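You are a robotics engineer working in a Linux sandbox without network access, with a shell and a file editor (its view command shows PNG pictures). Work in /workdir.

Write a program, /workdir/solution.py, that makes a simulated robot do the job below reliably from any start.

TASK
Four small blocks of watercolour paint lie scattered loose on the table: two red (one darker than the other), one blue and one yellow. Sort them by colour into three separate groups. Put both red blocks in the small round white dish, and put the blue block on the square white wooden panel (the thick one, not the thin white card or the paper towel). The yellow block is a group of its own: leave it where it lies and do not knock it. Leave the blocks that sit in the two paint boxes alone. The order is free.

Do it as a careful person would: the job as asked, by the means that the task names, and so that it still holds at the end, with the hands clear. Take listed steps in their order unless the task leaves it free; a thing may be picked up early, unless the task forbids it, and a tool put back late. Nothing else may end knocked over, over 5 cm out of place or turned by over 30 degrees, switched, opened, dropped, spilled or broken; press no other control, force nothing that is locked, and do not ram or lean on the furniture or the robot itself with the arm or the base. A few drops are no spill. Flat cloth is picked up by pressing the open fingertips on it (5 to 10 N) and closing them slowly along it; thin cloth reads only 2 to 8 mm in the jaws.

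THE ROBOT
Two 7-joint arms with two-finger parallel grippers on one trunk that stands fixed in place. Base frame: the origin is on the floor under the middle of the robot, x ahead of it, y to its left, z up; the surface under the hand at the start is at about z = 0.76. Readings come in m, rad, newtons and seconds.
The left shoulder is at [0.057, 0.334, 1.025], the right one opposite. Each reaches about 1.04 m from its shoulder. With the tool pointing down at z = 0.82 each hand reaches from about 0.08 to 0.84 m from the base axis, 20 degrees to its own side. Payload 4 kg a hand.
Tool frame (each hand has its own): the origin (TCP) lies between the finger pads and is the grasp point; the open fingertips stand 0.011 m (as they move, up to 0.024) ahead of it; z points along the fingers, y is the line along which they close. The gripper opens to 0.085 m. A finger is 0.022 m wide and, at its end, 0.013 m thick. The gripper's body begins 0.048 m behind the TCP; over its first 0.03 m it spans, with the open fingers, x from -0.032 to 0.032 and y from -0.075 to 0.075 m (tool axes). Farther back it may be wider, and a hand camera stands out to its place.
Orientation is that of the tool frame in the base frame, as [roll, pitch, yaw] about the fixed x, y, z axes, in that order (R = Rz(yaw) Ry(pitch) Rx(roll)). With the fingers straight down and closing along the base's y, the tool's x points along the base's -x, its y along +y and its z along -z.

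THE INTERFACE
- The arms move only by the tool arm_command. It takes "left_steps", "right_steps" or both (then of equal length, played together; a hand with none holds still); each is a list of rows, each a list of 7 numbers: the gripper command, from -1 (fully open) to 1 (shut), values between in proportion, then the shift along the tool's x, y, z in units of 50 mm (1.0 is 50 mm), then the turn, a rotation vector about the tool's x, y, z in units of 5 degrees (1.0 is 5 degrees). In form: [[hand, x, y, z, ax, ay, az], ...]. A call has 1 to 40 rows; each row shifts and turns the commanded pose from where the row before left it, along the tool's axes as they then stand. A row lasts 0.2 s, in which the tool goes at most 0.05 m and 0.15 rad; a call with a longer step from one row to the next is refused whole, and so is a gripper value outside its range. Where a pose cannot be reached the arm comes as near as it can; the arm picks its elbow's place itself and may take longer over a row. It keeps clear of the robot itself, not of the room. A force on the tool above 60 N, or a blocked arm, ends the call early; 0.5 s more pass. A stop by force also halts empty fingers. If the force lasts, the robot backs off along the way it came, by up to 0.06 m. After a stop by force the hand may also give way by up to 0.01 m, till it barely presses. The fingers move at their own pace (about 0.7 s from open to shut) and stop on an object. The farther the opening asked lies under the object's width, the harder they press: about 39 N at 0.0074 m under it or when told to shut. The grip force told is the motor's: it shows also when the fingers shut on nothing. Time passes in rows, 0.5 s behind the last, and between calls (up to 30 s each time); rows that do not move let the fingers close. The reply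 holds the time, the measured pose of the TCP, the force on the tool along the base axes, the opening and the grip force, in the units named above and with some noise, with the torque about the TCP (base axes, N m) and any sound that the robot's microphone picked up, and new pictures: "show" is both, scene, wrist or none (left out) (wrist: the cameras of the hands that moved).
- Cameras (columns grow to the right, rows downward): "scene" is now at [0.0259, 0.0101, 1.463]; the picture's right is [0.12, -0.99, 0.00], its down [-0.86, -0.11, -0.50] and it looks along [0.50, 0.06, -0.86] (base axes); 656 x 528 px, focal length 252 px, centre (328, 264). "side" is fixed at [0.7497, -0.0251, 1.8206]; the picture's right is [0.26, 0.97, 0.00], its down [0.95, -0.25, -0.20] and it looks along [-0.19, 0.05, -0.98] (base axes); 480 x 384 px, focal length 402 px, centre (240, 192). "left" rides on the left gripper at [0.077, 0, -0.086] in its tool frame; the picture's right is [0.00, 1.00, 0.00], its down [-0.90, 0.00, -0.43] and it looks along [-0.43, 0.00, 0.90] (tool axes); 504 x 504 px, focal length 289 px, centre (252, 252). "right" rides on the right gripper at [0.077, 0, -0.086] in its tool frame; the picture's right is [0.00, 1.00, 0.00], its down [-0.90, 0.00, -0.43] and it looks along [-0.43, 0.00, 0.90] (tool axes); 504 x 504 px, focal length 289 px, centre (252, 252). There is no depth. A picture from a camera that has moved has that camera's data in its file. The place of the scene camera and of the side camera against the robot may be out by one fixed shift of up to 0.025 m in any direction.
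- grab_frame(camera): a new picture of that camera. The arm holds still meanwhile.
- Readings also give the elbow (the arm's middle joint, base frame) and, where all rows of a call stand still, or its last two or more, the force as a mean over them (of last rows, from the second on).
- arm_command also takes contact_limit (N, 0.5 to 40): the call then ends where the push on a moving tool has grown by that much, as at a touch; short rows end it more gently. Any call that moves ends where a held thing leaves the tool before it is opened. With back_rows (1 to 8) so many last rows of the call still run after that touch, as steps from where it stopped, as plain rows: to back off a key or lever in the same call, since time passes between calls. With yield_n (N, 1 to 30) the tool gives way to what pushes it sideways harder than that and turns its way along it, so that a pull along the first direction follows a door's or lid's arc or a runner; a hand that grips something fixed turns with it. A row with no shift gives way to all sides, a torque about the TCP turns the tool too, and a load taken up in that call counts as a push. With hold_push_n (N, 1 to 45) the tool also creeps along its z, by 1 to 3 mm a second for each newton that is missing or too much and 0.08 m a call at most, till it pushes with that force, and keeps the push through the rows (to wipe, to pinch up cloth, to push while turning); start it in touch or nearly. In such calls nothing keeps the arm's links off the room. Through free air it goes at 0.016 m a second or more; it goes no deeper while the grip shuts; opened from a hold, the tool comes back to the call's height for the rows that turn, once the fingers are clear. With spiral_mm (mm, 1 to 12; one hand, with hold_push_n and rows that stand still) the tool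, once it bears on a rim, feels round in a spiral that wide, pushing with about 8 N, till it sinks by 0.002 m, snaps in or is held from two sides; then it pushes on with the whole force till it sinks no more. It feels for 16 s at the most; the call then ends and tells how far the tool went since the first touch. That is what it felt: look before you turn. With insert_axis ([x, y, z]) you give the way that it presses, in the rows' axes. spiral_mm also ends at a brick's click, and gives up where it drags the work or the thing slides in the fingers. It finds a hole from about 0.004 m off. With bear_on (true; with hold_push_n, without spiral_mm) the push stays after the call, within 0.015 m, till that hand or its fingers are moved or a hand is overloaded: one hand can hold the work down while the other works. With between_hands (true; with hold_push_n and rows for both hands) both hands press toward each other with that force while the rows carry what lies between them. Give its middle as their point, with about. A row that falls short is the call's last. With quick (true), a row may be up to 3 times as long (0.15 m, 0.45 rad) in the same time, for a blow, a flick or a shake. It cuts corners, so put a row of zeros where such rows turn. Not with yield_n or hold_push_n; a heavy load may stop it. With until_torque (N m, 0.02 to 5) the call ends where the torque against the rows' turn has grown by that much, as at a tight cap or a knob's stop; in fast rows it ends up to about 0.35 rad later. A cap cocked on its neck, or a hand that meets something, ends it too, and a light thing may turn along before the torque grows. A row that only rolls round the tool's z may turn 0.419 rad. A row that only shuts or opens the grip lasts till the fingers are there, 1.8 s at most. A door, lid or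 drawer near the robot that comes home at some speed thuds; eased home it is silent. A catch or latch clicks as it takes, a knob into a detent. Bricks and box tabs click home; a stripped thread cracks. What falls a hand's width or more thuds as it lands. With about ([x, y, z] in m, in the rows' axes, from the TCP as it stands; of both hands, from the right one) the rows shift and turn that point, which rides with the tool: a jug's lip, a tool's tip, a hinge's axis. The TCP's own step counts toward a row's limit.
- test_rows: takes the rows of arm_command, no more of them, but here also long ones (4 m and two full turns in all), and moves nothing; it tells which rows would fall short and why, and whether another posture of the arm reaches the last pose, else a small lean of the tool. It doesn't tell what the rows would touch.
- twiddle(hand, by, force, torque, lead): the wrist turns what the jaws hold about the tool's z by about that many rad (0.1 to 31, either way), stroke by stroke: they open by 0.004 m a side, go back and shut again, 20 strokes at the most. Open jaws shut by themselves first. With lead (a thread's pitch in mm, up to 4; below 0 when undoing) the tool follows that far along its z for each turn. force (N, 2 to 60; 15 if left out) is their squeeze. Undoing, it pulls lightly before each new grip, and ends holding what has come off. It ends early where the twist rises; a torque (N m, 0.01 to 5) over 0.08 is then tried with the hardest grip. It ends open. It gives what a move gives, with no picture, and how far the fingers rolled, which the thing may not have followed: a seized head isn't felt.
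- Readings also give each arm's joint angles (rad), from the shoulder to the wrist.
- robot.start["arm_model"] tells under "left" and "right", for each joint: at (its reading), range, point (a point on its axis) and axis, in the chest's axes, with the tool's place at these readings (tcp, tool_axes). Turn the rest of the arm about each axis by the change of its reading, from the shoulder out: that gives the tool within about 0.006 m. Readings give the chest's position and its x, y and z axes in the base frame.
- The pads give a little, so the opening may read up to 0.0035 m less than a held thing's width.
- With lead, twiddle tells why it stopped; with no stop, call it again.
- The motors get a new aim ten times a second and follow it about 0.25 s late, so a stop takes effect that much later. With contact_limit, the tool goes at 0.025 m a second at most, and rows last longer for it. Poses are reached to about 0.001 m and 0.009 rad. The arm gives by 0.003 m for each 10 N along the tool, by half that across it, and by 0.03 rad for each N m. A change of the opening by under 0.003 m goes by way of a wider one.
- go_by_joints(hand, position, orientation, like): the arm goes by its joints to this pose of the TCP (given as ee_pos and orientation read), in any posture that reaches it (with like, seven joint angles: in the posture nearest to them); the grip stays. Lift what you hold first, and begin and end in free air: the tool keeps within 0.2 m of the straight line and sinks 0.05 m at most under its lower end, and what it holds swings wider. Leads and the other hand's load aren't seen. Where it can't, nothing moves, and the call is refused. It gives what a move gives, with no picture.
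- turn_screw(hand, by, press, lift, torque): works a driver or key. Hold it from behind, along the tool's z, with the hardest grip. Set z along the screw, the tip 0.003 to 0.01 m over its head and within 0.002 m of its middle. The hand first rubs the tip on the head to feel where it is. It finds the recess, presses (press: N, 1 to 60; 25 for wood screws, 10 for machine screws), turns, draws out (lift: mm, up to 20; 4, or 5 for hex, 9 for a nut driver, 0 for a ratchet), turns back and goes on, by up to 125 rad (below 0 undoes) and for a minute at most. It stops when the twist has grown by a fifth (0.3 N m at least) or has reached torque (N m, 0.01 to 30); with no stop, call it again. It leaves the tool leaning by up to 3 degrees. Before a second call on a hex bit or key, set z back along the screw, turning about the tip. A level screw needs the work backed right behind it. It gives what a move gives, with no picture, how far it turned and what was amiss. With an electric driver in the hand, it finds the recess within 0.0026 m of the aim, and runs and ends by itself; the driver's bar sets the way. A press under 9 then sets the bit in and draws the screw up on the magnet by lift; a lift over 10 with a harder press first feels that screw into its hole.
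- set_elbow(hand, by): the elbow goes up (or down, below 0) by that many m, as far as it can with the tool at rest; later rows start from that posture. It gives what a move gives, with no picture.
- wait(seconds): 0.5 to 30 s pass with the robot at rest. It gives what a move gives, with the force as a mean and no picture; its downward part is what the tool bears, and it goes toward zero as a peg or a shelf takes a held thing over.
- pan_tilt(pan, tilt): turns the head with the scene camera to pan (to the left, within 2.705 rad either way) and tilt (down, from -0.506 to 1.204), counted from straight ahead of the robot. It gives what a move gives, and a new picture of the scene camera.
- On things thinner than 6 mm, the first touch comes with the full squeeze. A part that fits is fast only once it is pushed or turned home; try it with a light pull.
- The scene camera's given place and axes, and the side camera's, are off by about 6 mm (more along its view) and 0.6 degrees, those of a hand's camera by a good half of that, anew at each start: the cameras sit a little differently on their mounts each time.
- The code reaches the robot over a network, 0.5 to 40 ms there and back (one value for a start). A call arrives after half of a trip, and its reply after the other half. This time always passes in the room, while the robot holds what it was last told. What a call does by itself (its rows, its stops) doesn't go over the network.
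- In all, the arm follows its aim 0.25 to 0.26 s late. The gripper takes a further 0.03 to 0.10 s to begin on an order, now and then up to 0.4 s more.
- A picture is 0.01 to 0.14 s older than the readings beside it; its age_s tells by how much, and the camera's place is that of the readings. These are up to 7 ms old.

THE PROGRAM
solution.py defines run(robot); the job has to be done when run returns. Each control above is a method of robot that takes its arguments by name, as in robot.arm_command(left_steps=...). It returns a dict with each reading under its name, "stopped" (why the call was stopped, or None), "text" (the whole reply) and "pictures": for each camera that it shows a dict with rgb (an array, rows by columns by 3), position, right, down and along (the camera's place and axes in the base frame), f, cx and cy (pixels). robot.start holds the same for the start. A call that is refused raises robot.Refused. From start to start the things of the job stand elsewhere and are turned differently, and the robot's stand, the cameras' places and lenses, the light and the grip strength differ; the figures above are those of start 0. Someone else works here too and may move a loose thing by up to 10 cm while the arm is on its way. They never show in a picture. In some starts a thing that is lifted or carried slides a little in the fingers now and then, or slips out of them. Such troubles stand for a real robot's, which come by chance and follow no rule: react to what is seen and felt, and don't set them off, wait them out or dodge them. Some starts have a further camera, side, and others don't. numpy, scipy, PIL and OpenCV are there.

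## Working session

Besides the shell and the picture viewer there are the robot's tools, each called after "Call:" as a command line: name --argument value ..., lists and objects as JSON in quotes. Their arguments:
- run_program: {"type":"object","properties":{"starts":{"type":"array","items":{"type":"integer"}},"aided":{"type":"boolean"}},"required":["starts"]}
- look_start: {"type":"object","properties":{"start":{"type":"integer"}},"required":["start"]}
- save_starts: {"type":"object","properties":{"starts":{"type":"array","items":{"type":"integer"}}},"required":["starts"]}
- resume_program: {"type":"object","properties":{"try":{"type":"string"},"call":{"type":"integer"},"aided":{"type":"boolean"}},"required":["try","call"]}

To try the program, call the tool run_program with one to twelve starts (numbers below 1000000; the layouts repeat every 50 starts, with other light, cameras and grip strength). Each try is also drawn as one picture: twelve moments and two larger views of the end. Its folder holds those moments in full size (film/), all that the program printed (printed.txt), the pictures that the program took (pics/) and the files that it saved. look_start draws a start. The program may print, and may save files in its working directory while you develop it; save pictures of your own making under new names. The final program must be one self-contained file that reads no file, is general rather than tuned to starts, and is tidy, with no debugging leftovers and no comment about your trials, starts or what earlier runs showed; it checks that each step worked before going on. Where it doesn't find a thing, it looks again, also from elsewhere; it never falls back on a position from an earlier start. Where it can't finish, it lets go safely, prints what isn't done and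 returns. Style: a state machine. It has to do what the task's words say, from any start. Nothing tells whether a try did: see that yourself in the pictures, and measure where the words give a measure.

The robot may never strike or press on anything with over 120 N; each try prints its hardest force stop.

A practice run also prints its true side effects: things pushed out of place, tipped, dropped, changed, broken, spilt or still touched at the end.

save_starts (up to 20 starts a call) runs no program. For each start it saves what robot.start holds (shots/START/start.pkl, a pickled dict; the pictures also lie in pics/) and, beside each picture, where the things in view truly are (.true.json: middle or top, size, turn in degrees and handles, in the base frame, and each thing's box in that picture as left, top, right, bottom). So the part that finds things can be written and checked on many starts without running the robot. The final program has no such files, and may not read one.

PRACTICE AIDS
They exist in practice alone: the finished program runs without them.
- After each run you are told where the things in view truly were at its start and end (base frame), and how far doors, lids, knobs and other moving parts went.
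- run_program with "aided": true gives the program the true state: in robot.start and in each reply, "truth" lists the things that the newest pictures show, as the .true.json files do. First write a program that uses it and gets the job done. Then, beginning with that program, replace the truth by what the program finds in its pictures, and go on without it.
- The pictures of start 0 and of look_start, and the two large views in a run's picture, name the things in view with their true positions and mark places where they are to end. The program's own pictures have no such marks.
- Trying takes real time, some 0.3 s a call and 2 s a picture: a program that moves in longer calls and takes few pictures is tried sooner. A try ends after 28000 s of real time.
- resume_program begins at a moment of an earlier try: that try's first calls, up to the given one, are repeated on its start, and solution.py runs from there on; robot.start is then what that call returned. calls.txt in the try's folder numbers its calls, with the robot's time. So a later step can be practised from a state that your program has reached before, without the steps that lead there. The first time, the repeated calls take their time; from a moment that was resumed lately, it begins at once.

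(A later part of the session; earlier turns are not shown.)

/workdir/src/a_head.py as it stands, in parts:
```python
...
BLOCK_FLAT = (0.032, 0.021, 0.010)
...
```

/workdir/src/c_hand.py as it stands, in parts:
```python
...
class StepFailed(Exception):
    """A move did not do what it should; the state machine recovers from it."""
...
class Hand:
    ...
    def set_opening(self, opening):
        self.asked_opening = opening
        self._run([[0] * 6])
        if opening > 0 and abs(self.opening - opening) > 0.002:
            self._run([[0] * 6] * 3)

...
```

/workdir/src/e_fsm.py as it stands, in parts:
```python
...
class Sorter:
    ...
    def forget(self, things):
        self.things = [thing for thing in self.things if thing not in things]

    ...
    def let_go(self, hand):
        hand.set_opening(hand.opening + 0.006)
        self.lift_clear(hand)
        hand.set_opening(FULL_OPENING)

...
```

```bash
cd /workdir && cat src/e_fsm.py src/z_debug.py build.sh; ls runs
```

```text
# ---------------------------------------------------------------- the state machine

class Sorter:
    """Each state is a method that does one step, checks it and returns the next state.

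    get_ready -> survey -> choose -> aim -> grasp -> carry -> set_down -> inspect -> choose ...
    choose goes to search when a thing is missing, and to verify when all seems done;
    any step that fails goes to recover; finish ends the run.
    """

    MOST_STEPS = 150
    MOST_GRASPS = 16
    # Camera stations of a hand: x, y to its own side, height over the table, yaw, tilt.
    SURVEY = ((0.47, 0.45, 0.30, 0.0, 0.55), (0.62, 0.30, 0.20, -0.9, 0.1),
              (0.62, 0.20, 0.20, 0.9, 0.1), (0.47, 0.15, 0.30, 0.0, 0.55))
    SEARCH = ((0.60, 0.50, 0.24, 0.0, 0.15), (0.72, 0.45, 0.20, 0.0, 0.45),
              (0.72, 0.15, 0.20, -0.2, 0.45), (0.58, 0.12, 0.24, -0.2, 0.1))

    def __init__(self, robot):
        self.robot = robot
        self.hands = Hand(robot, "left"), Hand(robot, "right")
        self.hand = self.hands[0]
        self.table = TABLE_GUESS
        self.things = []
        self.grip = None
        self.berth = None
        self.failed_grips = []
        self.lost_at = None
        self.grasps = 0
        self.carry_tries = 0
        self.maybe_tipped = False
        self.searched = False
        self.verified = False

    def run(self):
        state = self.get_ready
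        for _ in range(self.MOST_STEPS):
            try:
                state = state()
            except (StepFailed, self.robot.Refused) as trouble:
                print(f"{state.__name__}: {trouble}")
                state = self.recover
            if state == self.finish:
                break
        self.finish()

    # ---- what is known

    def all_of(self, kind):
        return [thing for thing in self.things if thing.kind == kind]

    def the(self, kind):
        return next(iter(self.all_of(kind)), None)

    def missing(self):
        return [kind for kind, count in COUNT.items() if len(self.all_of(kind)) < count]

    def at_goal(self, block):
        goal = self.the(GOAL[block.kind])
        if goal is None:
            return False
        if goal.kind == "dish":
            return length(block.xy - goal.xy) < 0.028
        return goal.distance(block.footprint()).max() < -0.003

    def unsorted(self):
        return [thing for thing in self.things if thing.kind in GOAL and not self.at_goal(thing)]

    def forget(self, things):
        self.things = [thing for thing in self.things if thing not in things]

    def merge(self, view, kind, seen):
        """Keeps the most credible of the new and the earlier sightings of one kind."""
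        known = self.all_of(kind)
        ranked = [(thing.quality, thing) for thing in seen]
        for old in known:
            if all(length(old.xy - new.xy) > SAME_PLACE for new in seen):
                ranked.append((0.0 if view.shows(old) else old.quality - 0.15, old))
        ranked.sort(key=lambda pair: -pair[0])
        self.forget(known)
        self.things += [thing for _, thing in ranked[:COUNT[kind]]]

    def study(self, view):
        """Finds the things in a view and brings what is known up to date."""
        seen = find_goals(view, self.table)
        for kind in GOAL.values():
            self.merge(view, kind, [thing for thing in seen if thing.kind == kind])
        goals = self.all_of("dish") + self.all_of("panel")
        for kind in ("red", "blue", "yellow"):
            blocks = find_blocks(view, kind, self.table, goals, self.maybe_tipped and kind in GOAL)
            self.merge(view, kind, blocks)
            seen += blocks
        return [thing for thing in seen if thing in self.things]

    def plan(self, block):
        goal = self.the(GOAL[block.kind])
        return goal and plan_grip(block, goal, self.things, self.hands, self.failed_grips)

    # ---- moves shared by the states

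    def lift_clear(self, hand, height=CARRY_HEIGHT):
        lacking = self.table + height - hand.tip_height()
        if lacking > 0.005:
            hand.rise(lacking)

    def park(self, hand):
        if length(hand.position - hand.park_pose()[0]) > 0.02:
            self.lift_clear(hand)
            hand.move(*hand.park_pose())

    def use(self, hand):
        """Gives the room over the table to this hand."""
        for other in self.hands:
            if other is not hand:
                self.park(other)
        self.hand = hand
        self.lift_clear(hand)

    def nearest_hand(self, xy):
        return min(self.hands, key=lambda hand: length(xy - hand.shoulder[:2]))

    def look_at(self, hand, xy, distance, yaw=None, tilt=0.0, ahead=0.02):
        self.use(hand)
        yaw = hand.outward(xy) if yaw is None else yaw
        pose = hand.view_pose(np.r_[xy, self.table], yaw, tilt, distance, ahead)
        hand.move(*pose, speed=0.12 if hand.holds_something() else 0.2)
        return self.study(hand.photograph())

    def view_from(self, hand, station):
        x, y, height, yaw, tilt = station
        self.use(hand)
        position = np.array([x, y * hand.side, self.table + height])
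        hand.move(*hand.within_reach(position, attitude(yaw * hand.side, tilt)))
        return hand.photograph()

    def look_into(self, hand, goal):
        """Looks afresh at the dish or the panel, from other sides too if a block seems gone."""
        expected = [t for t in self.things if t.kind in GOAL and goal.distance(t.xy) < 0]
        for swing in (0.0, 0.9, -0.9):
            self.forget([t for t in self.things if t.kind in GOAL and goal.distance(t.xy) < 0])
            seen = self.look_at(hand, goal.xy, 0.15, hand.outward(goal.xy) + swing)
            blocks = [thing for thing in seen if thing.kind in GOAL]
            if any(thing.kind == goal.kind for thing in seen):
                goal = self.the(goal.kind)
                if sum(goal.distance(block.xy) < 0 for block in blocks) >= len(expected):
                    return
        if not any(thing.kind == goal.kind for thing in seen):
            self.forget([goal])
        self.lost_at = goal.xy

    def carry_to(self, xy, yaw, tilt):
        """Carries the block low over the table, round the things it must not fall on."""
        hand, z = self.hand, self.table + CARRY_HEIGHT
        shun = self.all_of("yellow") + (self.all_of("dish") if self.grip.block.kind == "blue" else [])
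        nearest_x = min(thing.xy[0] for thing in self.things + [self.grip.block])
        for point in detours(hand.position[:2], xy, shun, nearest_x):
            pose = tool_pose(point, z, hand.outward(point), tilt, hand.opening)
            if hand.reaches(*pose):
                hand.move(*pose, speed=0.12)
        hand.move(*hand.within_reach(*tool_pose(xy, z, yaw, tilt, hand.opening)), speed=0.12)

    def let_go(self, hand):
        hand.set_opening(hand.opening + 0.006)
        self.lift_clear(hand)
        hand.set_opening(FULL_OPENING)

    def put_down_here(self, hand):
        """Lowers the held block onto whatever is under it, and lets go."""
        for _ in range(8):
            way = hand.tip_height() - self.table + 0.004
            if way < 0.001 or hand.feel_down(min(way, 0.045)):
                break
        self.lost_at = hand.position[:2]
        self.let_go(hand)

    # ---- the states

    def get_ready(self):
        for hand in self.hands:
            if hand.opening < 0.95 * FULL_OPENING:
                hand.set_opening(FULL_OPENING)
        for hand in sorted(self.hands, key=lambda hand: -hand.side * hand.position[1]):
            hand.take_posture(*hand.park_pose())
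        return self.survey

    def survey(self):
        views = [self.view_from(hand, station) for hand in self.hands for station in self.SURVEY]
        mounts, self.table = calibrate(views)
        for hand in self.hands:
            hand.mount = mounts[hand.name]
        for view in views:
            self.study(view)
        return self.choose

    def choose(self):
        if self.missing() and not self.searched:
            return self.search
        grips = [grip for grip in map(self.plan, self.unsorted()) if grip]
        if grips and self.grasps < self.MOST_GRASPS:
            self.grip = min(grips, key=lambda grip: grip.cost + 0.1 * (grip.hand is not self.hand))
            return self.aim
        return self.finish if self.verified else self.verify

    def search(self):
        """Looks where a thing was last known, then all over the table."""
        self.searched = True
        self.maybe_tipped = self.grasps > 0
        if self.lost_at is not None:
            xy, self.lost_at = self.lost_at, None
            hand = self.hand if length(xy - self.hand.position[:2]) < 0.15 else self.nearest_hand(xy)
            for swing, distance in ((0.0, 0.22), (1.0, 0.16), (-1.0, 0.16)):
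                self.look_at(hand, xy, distance, hand.outward(xy) + swing, ahead=0.03)
                if not self.missing():
                    return self.choose
        for stations in (self.SURVEY, self.SEARCH):
            for hand in sorted(self.hands, key=lambda hand: hand is not self.hand):
                for station in stations:
                    self.study(self.view_from(hand, station))
                    if not self.missing():
                        return self.choose
        return self.choose

    def aim(self):
        """Closes in on the block until a near look agrees with the look before it."""
        grip, distance, misses = self.grip, 0.15, 0
        self.verified = self.searched = False
        self.grasps += 1
        for _ in range(7):
            block, hand = grip.block, grip.hand
            swing = (0.0, -0.6, 0.6)[misses]
            yaw = hand.outward(block.xy) + swing if misses else grip.yaw
            seen = self.look_at(hand, block.xy, distance, yaw, grip.tilt, ahead=0.01)
            found = [t for t in seen if t.kind == block.kind and length(t.xy - block.xy) < 0.02]
            if not found:
                misses, distance = misses + 1, 0.15
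                if block not in self.things:
                    return self.choose
                if misses == 3:
                    self.forget([block])
                    self.lost_at = block.xy
                    return self.choose
                continue
            fresh = min(found, key=lambda thing: length(thing.xy - block.xy))
            grip = None if self.at_goal(fresh) else self.plan(fresh)
            if grip is None or grip.hand is not hand and grip.cost < self.grip.cost - 0.1:
                return self.choose
            if distance < 0.1 and grip.hand is hand and length(fresh.xy - block.xy) < 0.004:
                self.grip = grip
                return self.grasp
            distance, misses = 0.085, 0
        return self.choose

    def grasp(self):
        grip, hand, block = self.grip, self.hand, self.grip.block
        self.failed_grips.append(grip)
        self.lost_at = block.xy

        def pose(z):
            return tool_pose(grip.xy, z, grip.yaw, grip.tilt, grip.opening)

        hand.set_opening(grip.opening)
        hover = max(t.top for t in self.things if t.distance(block.xy) < 0.045) + 0.008
        hand.move(*pose(self.table + CARRY_HEIGHT), speed=0.12)
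        hand.move(*pose(hover), speed=0.08)
        hand.trim()
        hand.feel_down(hover - self.table + 0.004)
        if hand.tip_height() > block.top - 0.004:
            raise StepFailed("the fingers came down on something")
        hand.rise((tip_length(grip.span) - tip_length(grip.opening)) * np.cos(grip.tilt) + 0.001)
        hand.set_opening(0)
        if not 0.006 < hand.opening < BLOCK_FLAT[0] + 0.003:
            self.let_go(hand)
            raise StepFailed(f"the fingers did not shut on the {block.kind} block")
        self.forget([block])
        self.carry_tries = 0
        self.lift_clear(hand)
        if not hand.holds_something():
            raise StepFailed(f"the {block.kind} block was not lifted")
        self.failed_grips.pop()
        return self.carry

    def carry(self):
        """Brings the block to its goal, seen anew, or to a spot that the other hand reaches."""
        grip, hand = self.grip, self.hand
        self.carry_tries += 1
        goal = self.the(GOAL[grip.block.kind])
        if goal is None or self.carry_tries > 4:
            return self.put_back
        if tilt_for_goal(hand, goal) is None:
            other = self.hands[hand is self.hands[0]]
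            spot = relay_spot(hand, other, grip.block.xy, goal, self.things)
            if spot is None:
                return self.put_back
            self.carry_to(spot - 0.03 * heading(0.0), 0.0, grip.tilt)
            self.look_at(hand, spot, 0.115, 0.0, ahead=0.04)
            spot = relay_spot(hand, other, grip.block.xy, goal, self.things)
            self.berth = None if spot is None else berth_on_level(grip, spot, 0.0, self.table, self.table)
        else:
            yaw = hand.outward(goal.xy)
            self.carry_to(goal.xy - 0.02 * heading(yaw), yaw, grip.tilt)
            for distance, ahead in ((0.115, 0.03), (0.18, 0.04), (0.28, 0.04)):
                if any(t.kind == goal.kind for t in self.look_at(hand, goal.xy, distance, ahead=ahead)):
                    break
            else:
                self.forget([goal])
                return self.put_back
            fresh = self.the(goal.kind)
            if length(fresh.xy - goal.xy) > 0.015 or distance > 0.2:
                return self.carry
            if goal.kind == "dish":
                inside = [t for t in self.things if t.kind in GOAL and fresh.bears(t.xy)]
                self.berth = berth_in_dish(grip, fresh, inside)
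            else:
                self.berth = berth_on_level(grip, fresh.xy, yaw, fresh.top, self.table)
        if not hand.holds_something():
            raise StepFailed(f"the {grip.block.kind} block is gone from the fingers")
        return self.set_down if self.berth else self.put_back

    def set_down(self):
        """Lets go only where the block touches down at the height that it should."""
        hand, berth = self.hand, self.berth

        def pose(z):
            return tool_pose(berth.xy, z, berth.yaw, berth.tilt, hand.opening)

        hand.move(*pose(self.table + CARRY_HEIGHT), speed=0.1)
        hand.trim()
        touched = hand.feel_down(self.table + CARRY_HEIGHT - berth.lowest)
        if not hand.holds_something():
            raise StepFailed(f"the {self.grip.block.kind} block is gone from the fingers")
        if not touched or (hand.tip_height() > berth.highest and self.carry_tries < 3):
            raise StepFailed("the block did not touch down where it should")
        hand.rise(0.001)
        self.let_go(hand)
        return self.inspect

    def inspect(self):
        """Looks at the block that was just set down."""
        block = self.grip.carried(self.berth.xy, self.berth.yaw)
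        goal = self.the(GOAL[block.kind])
        if goal and goal.distance(block.xy) < 0:
            self.things.append(block)
            self.look_into(self.hand, goal)
        else:
            self.lost_at = block.xy
            self.look_at(self.hand, block.xy, 0.15)
        return self.choose

    def put_back(self):
        """Returns the held block to where it came from, so that the hand is free to search."""
        self.carry_to(self.grip.xy, self.grip.yaw, self.grip.tilt)
        self.put_down_here(self.hand)
        return self.choose

    def verify(self):
        """A last fresh look into the dish and at the panel."""
        goals = self.all_of("dish") + self.all_of("panel")
        for goal in sorted(goals, key=lambda goal: self.nearest_hand(goal.xy) is not self.hand):
            self.look_into(self.nearest_hand(goal.xy), goal)
        self.verified = True
        return self.choose

    def recover(self):
        hand = self.hand
        if hand.asked_opening == 0:
            hand.set_opening(0)
            if hand.holds_something():
                self.lift_clear(hand)
                if self.carry_tries > 5:
                    self.put_down_here(hand)
                    return self.choose
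                return self.carry
            self.lost_at = hand.position[:2]
            self.maybe_tipped = True
        self.lift_clear(hand)
        hand.set_opening(FULL_OPENING)
        return self.choose if self.things else self.survey

    def finish(self):
        for hand in (self.hand, *self.hands):
            try:
                if hand.holds_something():
                    self.put_down_here(hand)
                self.park(hand)
            except (StepFailed, self.robot.Refused) as trouble:
                print(f"finish: {trouble}")
        undone = [f"a {block.kind} block is not at the {GOAL[block.kind]}" for block in self.unsorted()]
        undone += [f"not found: {kind}" for kind in self.missing() if kind != "yellow"]
        if undone or not self.verified:
            print("Not done: " + "; ".join(undone or ["the result was not checked"]))
        else:
            print("Done: both red blocks are in the dish and the blue block is on the panel.")


def run(robot):
    Sorter(robot).run()


import pickle, traceback, time
_run = run
def run(robot):
    shots=[];T={};log=open('log.txt','w');clock=[0]
    def P(*a): print(f'[{clock[0]:.0f}]',*a,file=log,flush=True)
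    def upd(rep):
        for x in rep.get('truth') or []: T[x['name'].split()[0]]=x
    upd(robot.start)
    og=robot.grab_frame;oa=robot.arm_command
    def gf(**k):
        r=og(**k);upd(r);return r
    def ac(**k):
        r=oa(**k);clock[0]=r['time']
        if r['stopped']: P('   STOP',r['stopped'][:110])
        if 'sound' in r['text'] or 'hear' in r['text']: P('   SOUND',[l for l in r['text'].split('\n') if 'sound' in l or 'hear' in l])
        return r
    robot.grab_frame=gf;robot.arm_command=ac
    S=Sorter(robot);cur=['']
    op=Hand.photograph
    def ph(h):
        v=op(h);v.idx=len(shots)
        shots.append(dict(tag=cur[0],hand=h.name,pic=v.picture,pose=(h.position,h.rotation),width=h.opening,truth=dict(T)))
        return v
    Hand.photograph=ph
    ofd=Hand.feel_down
    def fd(h,by):
        r=ofd(h,by);P('   feel',r,f'tip {(h.tip_height()-0.76)*1000:.1f} w {h.opening*1000:.1f} at',h.position[:2],'j',h.joints);return r
    Hand.feel_down=fd
    oso=Hand.set_opening
    def so(h,o):
        oso(h,o)
        if o==0:P(f'   shut {h.opening*1000:.1f} tip {(h.tip_height()-0.76)*1000:.1f}')
    Hand.set_opening=so
    ost=S.study
    def st(v):
        r=ost(v);P('   view',v.idx,v.hand_name[0],' | '.join(f"{t.kind} {t.xy[0]:.3f} {t.xy[1]:.3f} {np.degrees(t.yaw)%180:.0f} q{t.quality:.2f}{' TIPPED' if t.size in BLOCK_TIPPED else ''}" for t in r));return r
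    S.study=st
    def wrapstate(n):
        f=getattr(S,n)
        def g():
            cur[0]=n;x=''
            if n=='grasp':
                q=S.grip;x=f'{q.hand.name} {q.block.kind} xy {q.xy.round(3)} yaw {np.degrees(q.yaw):.0f} tilt {q.tilt} span {q.span} open {q.opening:.3f} cost {q.cost:.2f}'
            if n=='set_down':
                q=S.berth;x=f'xy {q.xy.round(3)} yaw {np.degrees(q.yaw):.0f} tilt {q.tilt}'
            if n=='finish':x=f'table {S.table:.4f} mounts {[(h.mount*1000).round(1).tolist() for h in S.hands]}'
            P(n,x)
            try: return f()
            except Exception as e: P('   FAIL',repr(e));raise
        g.__name__=n;setattr(S,n,g)
    for n in 'get_ready survey choose search aim grasp carry set_down inspect put_back verify recover finish'.split(): wrapstate(n)
    try: S.run()
    finally: pickle.dump(shots,open('shots.pkl','wb'))
#!/bin/bash
cd /workdir
cat src/a_head.py src/b_see.py > see.py
cat src/a_head.py src/b_see.py src/c_hand.py src/d_plan.py src/e_fsm.py > clean.py
if [ "$1" = final ]; then cp clean.py solution.py; else cat clean.py src/z_debug.py > solution.py; fi
python3 -c "import solution" && wc -l solution.py
003_start0
004_start0
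005_start14
005_start23
005_start28
005_start7
006_start0
006_start14
006_start16
006_start23
```

```bash
cd /workdir && python3 - <<'E'
import re
p='src/e_fsm.py';s=open(p).read()
s=s.replace("""        hand.set_opening(0)
        if not 0.006 < hand.opening < BLOCK_FLAT[0] + 0.003:
            self.let_go(hand)
            raise StepFailed(f"the fingers did not shut on the {block.kind} block")
        self.forget([block])
""","""        hand.set_opening(0)
        self.forget([block])
        if not 0.006 < hand.opening < BLOCK_FLAT[0] + 0.003:
            self.let_go(hand)
            raise StepFailed(f"the fingers did not shut on the {block.kind} block")
""")
open(p,'w').write(s)
E
./build.sh; cat runs/006_start16/log.txt | cut -c1-220 | head -120; ls runs/006_start16
```

```text
1133 solution.py
[0] get_ready 
[0] survey 
[44]    view 0 l dish 0.827 0.122 0 q0.83
[44]    view 1 l 
[44]    view 2 l dish 0.822 0.124 0 q0.90
[44]    view 3 l dish 0.825 0.122 0 q0.98 | red 0.689 -0.068 164 q0.85 | blue 0.674 -0.029 2 q0.92
[44]    view 4 r panel 0.781 -0.608 54 q0.87 | red 0.751 -0.433 164 q0.90 | yellow 0.832 -0.295 10 q0.65
[44]    view 5 r red 0.751 -0.433 158 q0.93 | yellow 0.832 -0.296 178 q0.78
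[44]    view 6 r 
[44]    view 7 r dish 0.826 0.122 0 q0.92 | red 0.751 -0.434 158 q0.90 | red 0.689 -0.067 166 q0.87 | blue 0.675 -0.027 6 q0.93 | yellow 0.832 -0.296 178 q0.65
[44] choose 
[44] aim 
[62]    view 8 r red 0.690 -0.067 166 q0.94 | blue 0.674 -0.027 2 q0.97
[65]    view 9 r red 0.689 -0.067 166 q0.93 | blue 0.674 -0.027 2 q0.97
[65] grasp right blue xy [ 0.674 -0.027] yaw 92 tilt 0.32 span 0.032 open 0.050 cost 0.62
[75]    STOP stopped in row 18 (right hand): the force on the tool changed by as much as was asked; the commanded pose now 
[75]    feel True tip 0.1 w 50.3 at [ 0.6756 -0.0303] j [0.073, 1.183, -0.674, 0.942, 0.365, 1.035, 1.096]
[77]    shut 31.8 tip 1.2
[79] carry 
[87]    view 10 r panel 0.778 -0.607 54 q0.95
[87] set_down xy [ 0.778 -0.607] yaw -21 tilt 0.32
[97]    STOP stopped in row 36 (right hand): the force on the tool changed by as much as was asked; the commanded pose now 
[97]    feel True tip 10.6 w 31.8 at [ 0.7733 -0.6059] j [-0.398, 1.117, -0.073, 0.85, 0.08, 0.857, -0.026]
[102] inspect 
[104]    view 11 r panel 0.778 -0.607 54 q0.89 | blue 0.776 -0.606 68 q0.97
[104] choose 
[104] aim 
[112]    view 12 l red 0.689 -0.069 166 q0.93
[115]    view 13 l red 0.689 -0.069 166 q0.94
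[115] grasp left red xy [ 0.689 -0.069] yaw -14 tilt 0.32 span 0.021 open 0.039 cost 0.44
[125]    STOP stopped in row 17 (left hand): the force on the tool changed by as much as was asked; the commanded pose now l
[125]    feel True tip -0.1 w 39.0 at [ 0.6853 -0.0676] j [0.653, 1.079, 0.105, 0.97, 0.03, 0.799, -0.393]
[128]    shut 0.1 tip 1.0
[132]    FAIL StepFailed('the fingers did not shut on the red block')
[132] recover 
[132] choose 
[132] aim 
[140]    view 14 r red 0.751 -0.434 158 q0.95 | yellow 0.832 -0.297 0 q0.81
[144]    view 15 r red 0.751 -0.434 158 q0.94
[144] grasp right red xy [ 0.751 -0.434] yaw -22 tilt 0.08 span 0.021 open 0.039 cost 0.89
[154]    STOP stopped in row 18 (right hand): the force on the tool changed by as much as was asked; the commanded pose now 
[154]    feel True tip 0.2 w 39.6 at [ 0.7503 -0.4335] j [-0.162, 1.136, -0.061, 0.798, 0.08, 1.136, -0.276]
[156]    shut 21.4 tip 1.7
[158] carry 
[165]    view 16 r red 0.738 0.004 170 q0.95
[165] set_down xy [0.689 0.073] yaw 0 tilt 0.24
[177]    STOP stopped in row 40 (right hand): the force on the tool changed by as much as was asked; the commanded pose now 
[177]    feel True tip 2.6 w 21.4 at [0.687  0.0729] j [0.621, 1.169, -0.014, 0.724, 0.169, 1.061, -0.695]
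[182] inspect 
[185]    view 17 r red 0.692 0.074 2 q0.96 | red 0.739 0.004 170 q0.92
[185] choose 
[185] aim 
[194]    view 18 l red 0.692 0.073 2 q0.96 | red 0.739 0.003 170 q0.91
[198]    view 19 l red 0.691 0.073 2 q0.96 | red 0.738 0.003 170 q0.92
[198] grasp left red xy [0.691 0.073] yaw 2 tilt 0.32 span 0.021 open 0.039 cost 0.43
[209]    STOP stopped in row 17 (left hand): the force on the tool changed by as much as was asked; the commanded pose now l
[209]    feel True tip 0.3 w 38.9 at [0.6881 0.0723] j [0.517, 0.948, 0.119, 1.283, 0.091, 0.632, -0.56]
[211]    shut 21.1 tip 0.7
[212] carry 
[217]    view 20 l dish 0.826 0.121 0 q0.97 | red 0.739 0.004 172 q0.89
[217] set_down xy [0.828 0.131] yaw -11 tilt 0.32
[229]    STOP stopped in row 38 (left hand): the force on the tool changed by as much as was asked; the commanded pose now l
[229]    feel True tip 9.3 w 21.1 at [0.8241 0.1309] j [0.253, 1.192, -0.04, 0.677, 0.082, 0.949, -0.113]
[234] inspect 
[237]    view 21 l dish 0.825 0.128 0 q0.91 | red 0.828 0.133 170 q0.97 | red 0.739 0.003 170 q0.89
[237] choose 
[237] aim 
[241]    view 22 l dish 0.824 0.126 0 q0.87 | red 0.828 0.135 166 q0.97 | red 0.738 0.003 172 q0.94
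[244]    view 23 l red 0.738 0.003 170 q0.94
[244] grasp left red xy [0.738 0.003] yaw -10 tilt 0.32 span 0.021 open 0.039 cost 0.44
[253]    STOP stopped in row 18 (left hand): the force on the tool changed by as much as was asked; the commanded pose now l
[253]    feel True tip 0.1 w 39.2 at [0.7348 0.0039] j [0.494, 1.096, 0.017, 0.927, 0.11, 0.819, -0.382]
[256]    shut 21.2 tip 0.7
[257] carry 
[262]    view 24 l dish 0.826 0.128 0 q0.90 | red 0.828 0.133 170 q0.97
[262] set_down xy [0.824 0.11 ] yaw -10 tilt 0.32
[271]    STOP stopped in row 31 (left hand): the force on the tool changed by as much as was asked; the commanded pose now l
[271]    feel True tip 18.5 w 21.2 at [0.8197 0.1115] j [0.279, 1.19, -0.044, 0.649, 0.084, 0.984, -0.138]
[276] inspect 
[278]    view 25 l dish 0.823 0.120 0 q0.83 | red 0.822 0.107 154 q0.95 | red 0.826 0.126 170 q0.83
[278] choose 
[278] verify 
[282]    view 26 l dish 0.823 0.120 0 q0.83 | red 0.822 0.109 16 q0.90 | red 0.826 0.126 168 q0.83
[292]    view 27 r panel 0.778 -0.606 54 q0.89 | blue 0.775 -0.605 68 q0.97
[292] choose 
[292] finish table 0.7608 mounts [[5.9, -1.2, 3.6, 2.9, 0.5, 1.1], [3.1, 5.4, 5.1, 2.7, 3.0, -3.6]]
calls.txt
film
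film.png
log.txt
pics
printed.txt
shots.pkl
solution.py
```

Call:
run_program --starts '[1,2,3,4,5,6,7,8,9,10,11,12]' --aided true

```text
start 1: the program ran to its end; ended at 231 s after 121 calls; force stops 0; side effects: none; picture: runs/007_start1/film.png
truly, at the start (base frame, m): crimson paint pan middle [0.605, 0.049, 0.765], turned -47.0 degrees; mixing dish middle [0.724, 0.132, 0.775], turned -34.0 degrees; scarlet paint pan middle [0.751, -0.131, 0.765], turned -42.0 degrees; cobalt blue paint pan middle [0.737, -0.038, 0.765], turned -42.0 degrees; white painting panel middle [0.672, -0.533, 0.765], turned 81.0 degrees; lemon yellow paint pan middle [0.695, -0.326, 0.765], turned -64.0 degrees; wide wash brush middle [0.9, 0.08, 0.765], turned 78.0 degrees
truly, at the end (base frame, m): crimson paint pan middle [0.726, 0.135, 0.772], turned -95.0 degrees; mixing dish middle [0.722, 0.128, 0.775], turned -29.0 degrees; scarlet paint pan middle [0.722, 0.114, 0.774], turned -94.0 degrees; cobalt blue paint pan middle [0.673, -0.535, 0.774], turned -108.0 degrees; white painting panel middle [0.672, -0.533, 0.765], turned 81.0 degrees; lemon yellow paint pan middle [0.695, -0.326, 0.765], turned -64.0 degrees
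truly, parts that move: ink pad lid turns from 0 (shut) to 125 (open) degrees: -0 at the start, -0 to -0 on the way, -0 at the end; dryer filter lid turns from 0 (shut) to 110 (open) degrees: -0 at the start, -0 to -0 on the way, -0 at the end
Done: both red blocks are in the dish and the blue block is on the panel.

start 2: the program ran to its end; ended at 234 s after 121 calls; force stops 0; side effects: none; picture: runs/007_start2/film.png
truly, at the start (base frame, m): crimson paint pan middle [0.63, 0.504, 0.765], turned -23.0 degrees; mixing dish middle [0.725, 0.319, 0.775], turned -149.0 degrees; scarlet paint pan middle [0.694, 0.218, 0.765], turned 10.0 degrees; cobalt blue paint pan middle [0.685, 0.129, 0.765], turned 131.0 degrees; white painting panel middle [0.643, -0.153, 0.765], turned -119.0 degrees; lemon yellow paint pan middle [0.542, 0.384, 0.765], turned 7.0 degrees
truly, at the end (base frame, m): crimson paint pan middle [0.725, 0.33, 0.772], turned -91.0 degrees; mixing dish middle [0.726, 0.321, 0.775], turned -150.0 degrees; scarlet paint pan middle [0.726, 0.307, 0.772], turned 92.0 degrees; cobalt blue paint pan middle [0.641, -0.153, 0.774], turned 107.0 degrees; white painting panel middle [0.643, -0.153, 0.765], turned -119.0 degrees; lemon yellow paint pan middle [0.542, 0.384, 0.765], turned 7.0 degrees
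truly, parts that move: dryer filter lid turns from 0 (shut) to 110 (open) degrees: -0 at the start, -0 to -0 on the way, -0 at the end; ink pad lid turns from 0 (shut) to 125 (open) degrees: -0 at the start, -0 to -0 on the way, -0 at the end
Done: both red blocks are in the dish and the blue block is on the panel.

start 3: the program ran to its end; ended at 254 s after 142 calls; force stops 0; side effects: none; picture: runs/007_start3/film.png
truly, at the start (base frame, m): crimson paint pan middle [0.603, -0.077, 0.765], turned 155.0 degrees; mixing dish middle [0.641, 0.104, 0.775], turned 93.0 degrees; scarlet paint pan middle [0.609, -0.143, 0.765], turned 122.0 degrees; cobalt blue paint pan middle [0.711, -0.158, 0.765], turned 88.0 degrees; white painting panel middle [0.649, -0.527, 0.765], turned 176.0 degrees; lemon yellow paint pan middle [0.687, -0.044, 0.765], turned -1.0 degrees; wide wash brush middle [0.9, 0.13, 0.765], turned 78.0 degrees
truly, at the end (base frame, m): crimson paint pan middle [0.649, 0.093, 0.772], turned -51.0 degrees; mixing dish middle [0.642, 0.102, 0.775], turned 93.0 degrees; scarlet paint pan middle [0.636, 0.111, 0.772], turned 126.0 degrees; cobalt blue paint pan middle [0.65, -0.527, 0.774], turned 72.0 degrees; white painting panel middle [0.649, -0.527, 0.765], turned 176.0 degrees; lemon yellow paint pan middle [0.687, -0.044, 0.765], turned -1.0 degrees
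truly, parts that move: dryer filter lid turns from 0 (shut) to 110 (open) degrees: -0 at the start, -0 to -0 on the way, -0 at the end
grasp: the fingers did not shut on the red block
Done: both red blocks are in the dish and the blue block is on the panel.

start 4: the program ran to its end; ended at 213 s after 116 calls; force stops 0; side effects: none; picture: runs/007_start4/film.png
truly, at the start (base frame, m): crimson paint pan middle [0.784, 0.092, 0.765], turned 16.0 degrees; mixing dish middle [0.691, 0.143, 0.775], turned 26.0 degrees; scarlet paint pan middle [0.787, -0.036, 0.765], turned -148.0 degrees; cobalt blue paint pan middle [0.785, -0.302, 0.765], turned -73.0 degrees; white painting panel middle [0.665, -0.503, 0.765], turned -8.0 degrees; lemon yellow paint pan middle [0.628, -0.224, 0.765], turned -53.0 degrees
truly, at the end (base frame, m): crimson paint pan middle [0.702, 0.15, 0.772], turned 37.0 degrees; mixing dish middle [0.693, 0.143, 0.775], turned 25.0 degrees; scarlet paint pan middle [0.685, 0.137, 0.772], turned -143.0 degrees; cobalt blue paint pan middle [0.666, -0.503, 0.774], turned -106.0 degrees; white painting panel middle [0.665, -0.503, 0.765], turned -8.0 degrees; lemon yellow paint pan middle [0.628, -0.224, 0.765], turned -53.0 degrees
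truly, parts that move: dryer filter lid turns from 0 (shut) to 110 (open) degrees: -0 at the start, -0 to -0 on the way, -0 at the end
Done: both red blocks are in the dish and the blue block is on the panel.

start 5: the program ran to its end; ended at 217 s after 118 calls; force stops 0; side effects: none; picture: runs/007_start5/film.png
truly, at the start (base frame, m): crimson paint pan middle [0.774, 0.285, 0.765], turned 155.0 degrees; mixing dish middle [0.74, 0.45, 0.775], turned 54.0 degrees; scarlet paint pan middle [0.665, 0.118, 0.765], turned 29.0 degrees; cobalt blue paint pan middle [0.753, -0.018, 0.765], turned -96.0 degrees; white painting panel middle [0.72, -0.146, 0.765], turned 179.0 degrees; lemon yellow paint pan middle [0.579, 0.155, 0.765], turned 37.0 degrees; pencil middle [0.9, 0.28, 0.764], turned -78.0 degrees; eraser middle [0.9, 0.45, 0.766], turned -60.0 degrees
truly, at the end (base frame, m): crimson paint pan middle [0.746, 0.438, 0.772], turned 98.0 degrees; mixing dish middle [0.742, 0.449, 0.775], turned 51.0 degrees; scarlet paint pan middle [0.742, 0.459, 0.772], turned 98.0 degrees; cobalt blue paint pan middle [0.719, -0.147, 0.774], turned -74.0 degrees; white painting panel middle [0.72, -0.146, 0.765], turned 179.0 degrees; lemon yellow paint pan middle [0.579, 0.155, 0.765], turned 37.0 degrees
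truly, parts that move: ink pad lid turns from 0 (shut) to 125 (open) degrees: -0 at the start, -0 to -0 on the way, -0 at the end
Done: both red blocks are in the dish and the blue block is on the panel.

start 6: the program ran to its end; ended at 240 s after 127 calls; force stops 0; side effects: none; picture: runs/007_start6/film.png
truly, at the start (base frame, m): crimson paint pan middle [0.594, 0.052, 0.765], turned -34.0 degrees; mixing dish middle [0.624, 0.251, 0.775], turned -84.0 degrees; scarlet paint pan middle [0.698, -0.121, 0.765], turned -121.0 degrees; cobalt blue paint pan middle [0.683, 0.015, 0.765], turned -152.0 degrees; white painting panel middle [0.635, -0.537, 0.765], turned -97.0 degrees; lemon yellow paint pan middle [0.566, -0.214, 0.765], turned -163.0 degrees; dryer heat switch middle [0.902, -0.345, 0.801], slid to 0.016 (shut 0.0, open 0.016); dryer speed switch middle [0.922, -0.349, 0.805], slid to -0.0 (shut 0.0, open 0.016); cool shot button middle [0.955, -0.339, 0.791], slid to -0.0 (shut 0.0, open 0.004); dryer filter lid middle [0.975, -0.436, 0.807], turned to -0.0 degrees (shut 0.0, open 110.0)
truly, at the end (base frame, m): crimson paint pan middle [0.62, 0.246, 0.772], turned -100.0 degrees; mixing dish middle [0.621, 0.254, 0.775], turned -86.0 degrees; scarlet paint pan middle [0.617, 0.269, 0.778], turned -67.0 degrees; cobalt blue paint pan middle [0.638, -0.539, 0.774], turned 161.0 degrees; white painting panel middle [0.635, -0.537, 0.765], turned -97.0 degrees; lemon yellow paint pan middle [0.566, -0.214, 0.765], turned -163.0 degrees
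truly, parts that move: dryer heat switch slides from 0 (shut) to 16 (open) mm: 16 at the start, 16 to 16 on the way, 16 at the end; dryer speed switch slides from 0 (shut) to 16 (open) mm: -0 at the start, -0 to -0 on the way, -0 at the end; cool shot button slides from 0 (shut) to 4 (open) mm: -0 at the start, -0 to -0 on the way, -0 at the end; dryer filter lid turns from 0 (shut) to 110 (open) degrees: -0 at the start, -0 to -0 on the way, -0 at the end; ink pad lid turns from 0 (shut) to 125 (open) degrees: -0 at the start, -0 to -0 on the way, -0 at the end
Done: both red blocks are in the dish and the blue block is on the panel.

start 7: the program ran to its end; ended at 205 s after 111 calls; force stops 0; side effects: none; picture: runs/007_start7/film.png
truly, at the start (base frame, m): crimson paint pan middle [0.759, 0.113, 0.765], turned -98.0 degrees; mixing dish middle [0.728, 0.458, 0.775], turned 18.0 degrees; scarlet paint pan middle [0.73, -0.035, 0.765], turned 95.0 degrees; cobalt blue paint pan middle [0.698, 0.315, 0.765], turned 94.0 degrees; white painting panel middle [0.622, -0.097, 0.765], turned 141.0 degrees; lemon yellow paint pan middle [0.753, -0.089, 0.765], turned -88.0 degrees
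truly, at the end (base frame, m): crimson paint pan middle [0.728, 0.468, 0.772], turned -77.0 degrees; mixing dish middle [0.729, 0.459, 0.775], turned 18.0 degrees; scarlet paint pan middle [0.732, 0.447, 0.772], turned 103.0 degrees; cobalt blue paint pan middle [0.612, -0.07, 0.774], turned 56.0 degrees; white painting panel middle [0.622, -0.097, 0.765], turned 141.0 degrees; lemon yellow paint pan middle [0.753, -0.089, 0.765], turned -88.0 degrees
truly, parts that move: dryer filter lid turns from 0 (shut) to 110 (open) degrees: -0 at the start, -0 to -0 on the way, -0 at the end; ink pad lid turns from 0 (shut) to 125 (open) degrees: -0 at the start, -0 to -0 on the way, -0 at the end
carry: the left arm was stopped: stopped in row 2 (left hand): the held thing left the tool; the commanded pose is now the measured one
Done: both red blocks are in the dish and the blue block is on the panel.

start 8: the program ran to its end; ended at 262 s after 142 calls; force stops 0; side effects: none; picture: runs/007_start8/film.png
truly, at the start (base frame, m): crimson paint pan middle [0.705, 0.175, 0.765], turned 96.0 degrees; mixing dish middle [0.603, 0.151, 0.775], turned 17.0 degrees; scarlet paint pan middle [0.654, -0.181, 0.765], turned 2.0 degrees; cobalt blue paint pan middle [0.644, -0.116, 0.765], turned -172.0 degrees; white painting panel middle [0.55, -0.279, 0.765], turned -90.0 degrees; lemon yellow paint pan middle [0.633, -0.03, 0.765], turned 178.0 degrees
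truly, at the end (base frame, m): crimson paint pan middle [0.606, 0.158, 0.772], turned 74.0 degrees; mixing dish middle [0.604, 0.151, 0.775], turned 16.0 degrees; scarlet paint pan middle [0.601, 0.137, 0.776], turned 74.0 degrees; cobalt blue paint pan middle [0.551, -0.277, 0.774], turned 96.0 degrees; white painting panel middle [0.55, -0.279, 0.765], turned -90.0 degrees; lemon yellow paint pan middle [0.633, -0.03, 0.765], turned 178.0 degrees
truly, parts that move: dryer filter lid turns from 0 (shut) to 110 (open) degrees: -0 at the start, -0 to -0 on the way, -0 at the end
grasp: the fingers did not shut on the red block
Done: both red blocks are in the dish and the blue block is on the panel.

start 9: the program ran to its end; ended at 247 s after 138 calls; force stops 0; side effects: none; picture: runs/007_start9/film.png
truly, at the start (base frame, m): crimson paint pan middle [0.74, 0.293, 0.765], turned -84.0 degrees; mixing dish middle [0.6, 0.411, 0.775], turned -103.0 degrees; scarlet paint pan middle [0.604, 0.088, 0.765], turned -43.0 degrees; cobalt blue paint pan middle [0.639, 0.236, 0.765], turned -39.0 degrees; white painting panel middle [0.677, -0.116, 0.765], turned 132.0 degrees; lemon yellow paint pan middle [0.778, 0.248, 0.765], turned -84.0 degrees; eraser middle [0.9, 0.5, 0.766], turned -60.0 degrees; pencil middle [0.9, 0.33, 0.764], turned -78.0 degrees
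truly, at the end (base frame, m): crimson paint pan middle [0.601, 0.409, 0.772], turned -86.0 degrees; mixing dish middle [0.599, 0.42, 0.775], turned -103.0 degrees; scarlet paint pan middle [0.597, 0.432, 0.772], turned -76.0 degrees; cobalt blue paint pan middle [0.677, -0.115, 0.774], turned -126.0 degrees; white painting panel middle [0.677, -0.116, 0.765], turned 132.0 degrees; lemon yellow paint pan middle [0.778, 0.248, 0.765], turned -84.0 degrees
truly, parts that move: ink pad lid turns from 0 (shut) to 125 (open) degrees: -0 at the start, -0 to -0 on the way, -0 at the end
set_down: the block did not touch down where it should
set_down: the block did not touch down where it should
Done: both red blocks are in the dish and the blue block is on the panel.

start 10: the program ran to its end; ended at 258 s after 143 calls; force stops 0; side effects: none; picture: runs/007_start10/film.png
truly, at the start (base frame, m): crimson paint pan middle [0.684, 0.154, 0.765], turned 76.0 degrees; mixing dish middle [0.672, 0.474, 0.775], turned 97.0 degrees; scarlet paint pan middle [0.714, 0.075, 0.765], turned -126.0 degrees; cobalt blue paint pan middle [0.568, 0.082, 0.765], turned 111.0 degrees; white painting panel middle [0.663, -0.328, 0.765], turned -24.0 degrees; lemon yellow paint pan middle [0.695, 0.21, 0.765], turned -51.0 degrees; pencil middle [0.9, 0.38, 0.764], turned -78.0 degrees
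truly, at the end (base frame, m): crimson paint pan middle [0.679, 0.464, 0.772], turned 107.0 degrees; mixing dish middle [0.675, 0.477, 0.775], turned 103.0 degrees; scarlet paint pan middle [0.673, 0.485, 0.772], turned -73.0 degrees; cobalt blue paint pan middle [0.663, -0.329, 0.774], turned 90.0 degrees; white painting panel middle [0.663, -0.328, 0.765], turned -24.0 degrees; lemon yellow paint pan middle [0.695, 0.21, 0.765], turned -51.0 degrees
truly, parts that move: dryer filter lid turns from 0 (shut) to 110 (open) degrees: -0 at the start, -0 to -0 on the way, -0 at the end; ink pad lid turns from 0 (shut) to 125 (open) degrees: -0 at the start, -0 to -0 on the way, -0 at the end
carry: the right arm was stopped: stopped in row 17 (right hand): the held thing left the tool; the commanded pose is now the measured one
Done: both red blocks are in the dish and the blue block is on the panel.

start 11: the program ran to its end; ended at 224 s after 122 calls; force stops 0; side effects: none; picture: runs/007_start11/film.png
truly, at the start (base frame, m): crimson paint pan middle [0.757, -0.068, 0.765], turned 25.0 degrees; mixing dish middle [0.685, 0.134, 0.775], turned 11.0 degrees; scarlet paint pan middle [0.629, -0.177, 0.765], turned -116.0 degrees; cobalt blue paint pan middle [0.792, -0.198, 0.765], turned 154.0 degrees; white painting panel middle [0.608, -0.581, 0.765], turned 29.0 degrees; lemon yellow paint pan middle [0.568, -0.355, 0.765], turned 52.0 degrees; wide wash brush middle [0.9, 0.08, 0.765], turned 78.0 degrees
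truly, at the end (base frame, m): crimson paint pan middle [0.681, 0.119, 0.772], turned 80.0 degrees; mixing dish middle [0.682, 0.132, 0.775], turned 14.0 degrees; scarlet paint pan middle [0.684, 0.14, 0.772], turned -101.0 degrees; cobalt blue paint pan middle [0.607, -0.582, 0.774], turned 66.0 degrees; white painting panel middle [0.608, -0.581, 0.765], turned 29.0 degrees; lemon yellow paint pan middle [0.568, -0.355, 0.765], turned 52.0 degrees
truly, parts that move: dryer filter lid turns from 0 (shut) to 110 (open) degrees: -0 at the start, -0 to -0 on the way, -0 at the end
Done: both red blocks are in the dish and the blue block is on the panel.

start 12: the program ran to its end; ended at 318 s after 184 calls; force stops 0; side effects: none; picture: runs/007_start12/film.png
truly, at the start (base frame, m): crimson paint pan middle [0.691, 0.351, 0.765], turned -117.0 degrees; mixing dish middle [0.594, 0.382, 0.775], turned -33.0 degrees; scarlet paint pan middle [0.633, 0.026, 0.765], turned 75.0 degrees; cobalt blue paint pan middle [0.61, 0.195, 0.765], turned -130.0 degrees; white painting panel middle [0.592, -0.084, 0.765], turned -85.0 degrees; lemon yellow paint pan middle [0.693, 0.182, 0.765], turned -176.0 degrees
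truly, at the end (base frame, m): crimson paint pan middle [0.596, 0.396, 0.772], turned -90.0 degrees; mixing dish middle [0.596, 0.382, 0.775], turned -33.0 degrees; scarlet paint pan middle [0.595, 0.374, 0.772], turned 90.0 degrees; cobalt blue paint pan middle [0.593, -0.086, 0.774], turned -128.0 degrees; white painting panel middle [0.592, -0.084, 0.765], turned -85.0 degrees; lemon yellow paint pan middle [0.693, 0.182, 0.765], turned -176.0 degrees
truly, parts that move: dryer filter lid turns from 0 (shut) to 110 (open) degrees: -0 at the start, -0 to -0 on the way, -0 at the end; ink pad lid turns from 0 (shut) to 125 (open) degrees: -0 at the start, -0 to -0 on the way, -0 at the end
carry: the left arm was stopped: stopped in row 9 (left hand): the held thing left the tool; the commanded pose is now the measured one
carry: the left arm was stopped: stopped in row 9 (left hand): the held thing left the tool; the commanded pose is now the measured one
carry: the left arm was stopped: stopped in row 7 (left hand): the held thing left the tool; the commanded pose is now the measured one
Done: both red blocks are in the dish and the blue block is on the panel.
```

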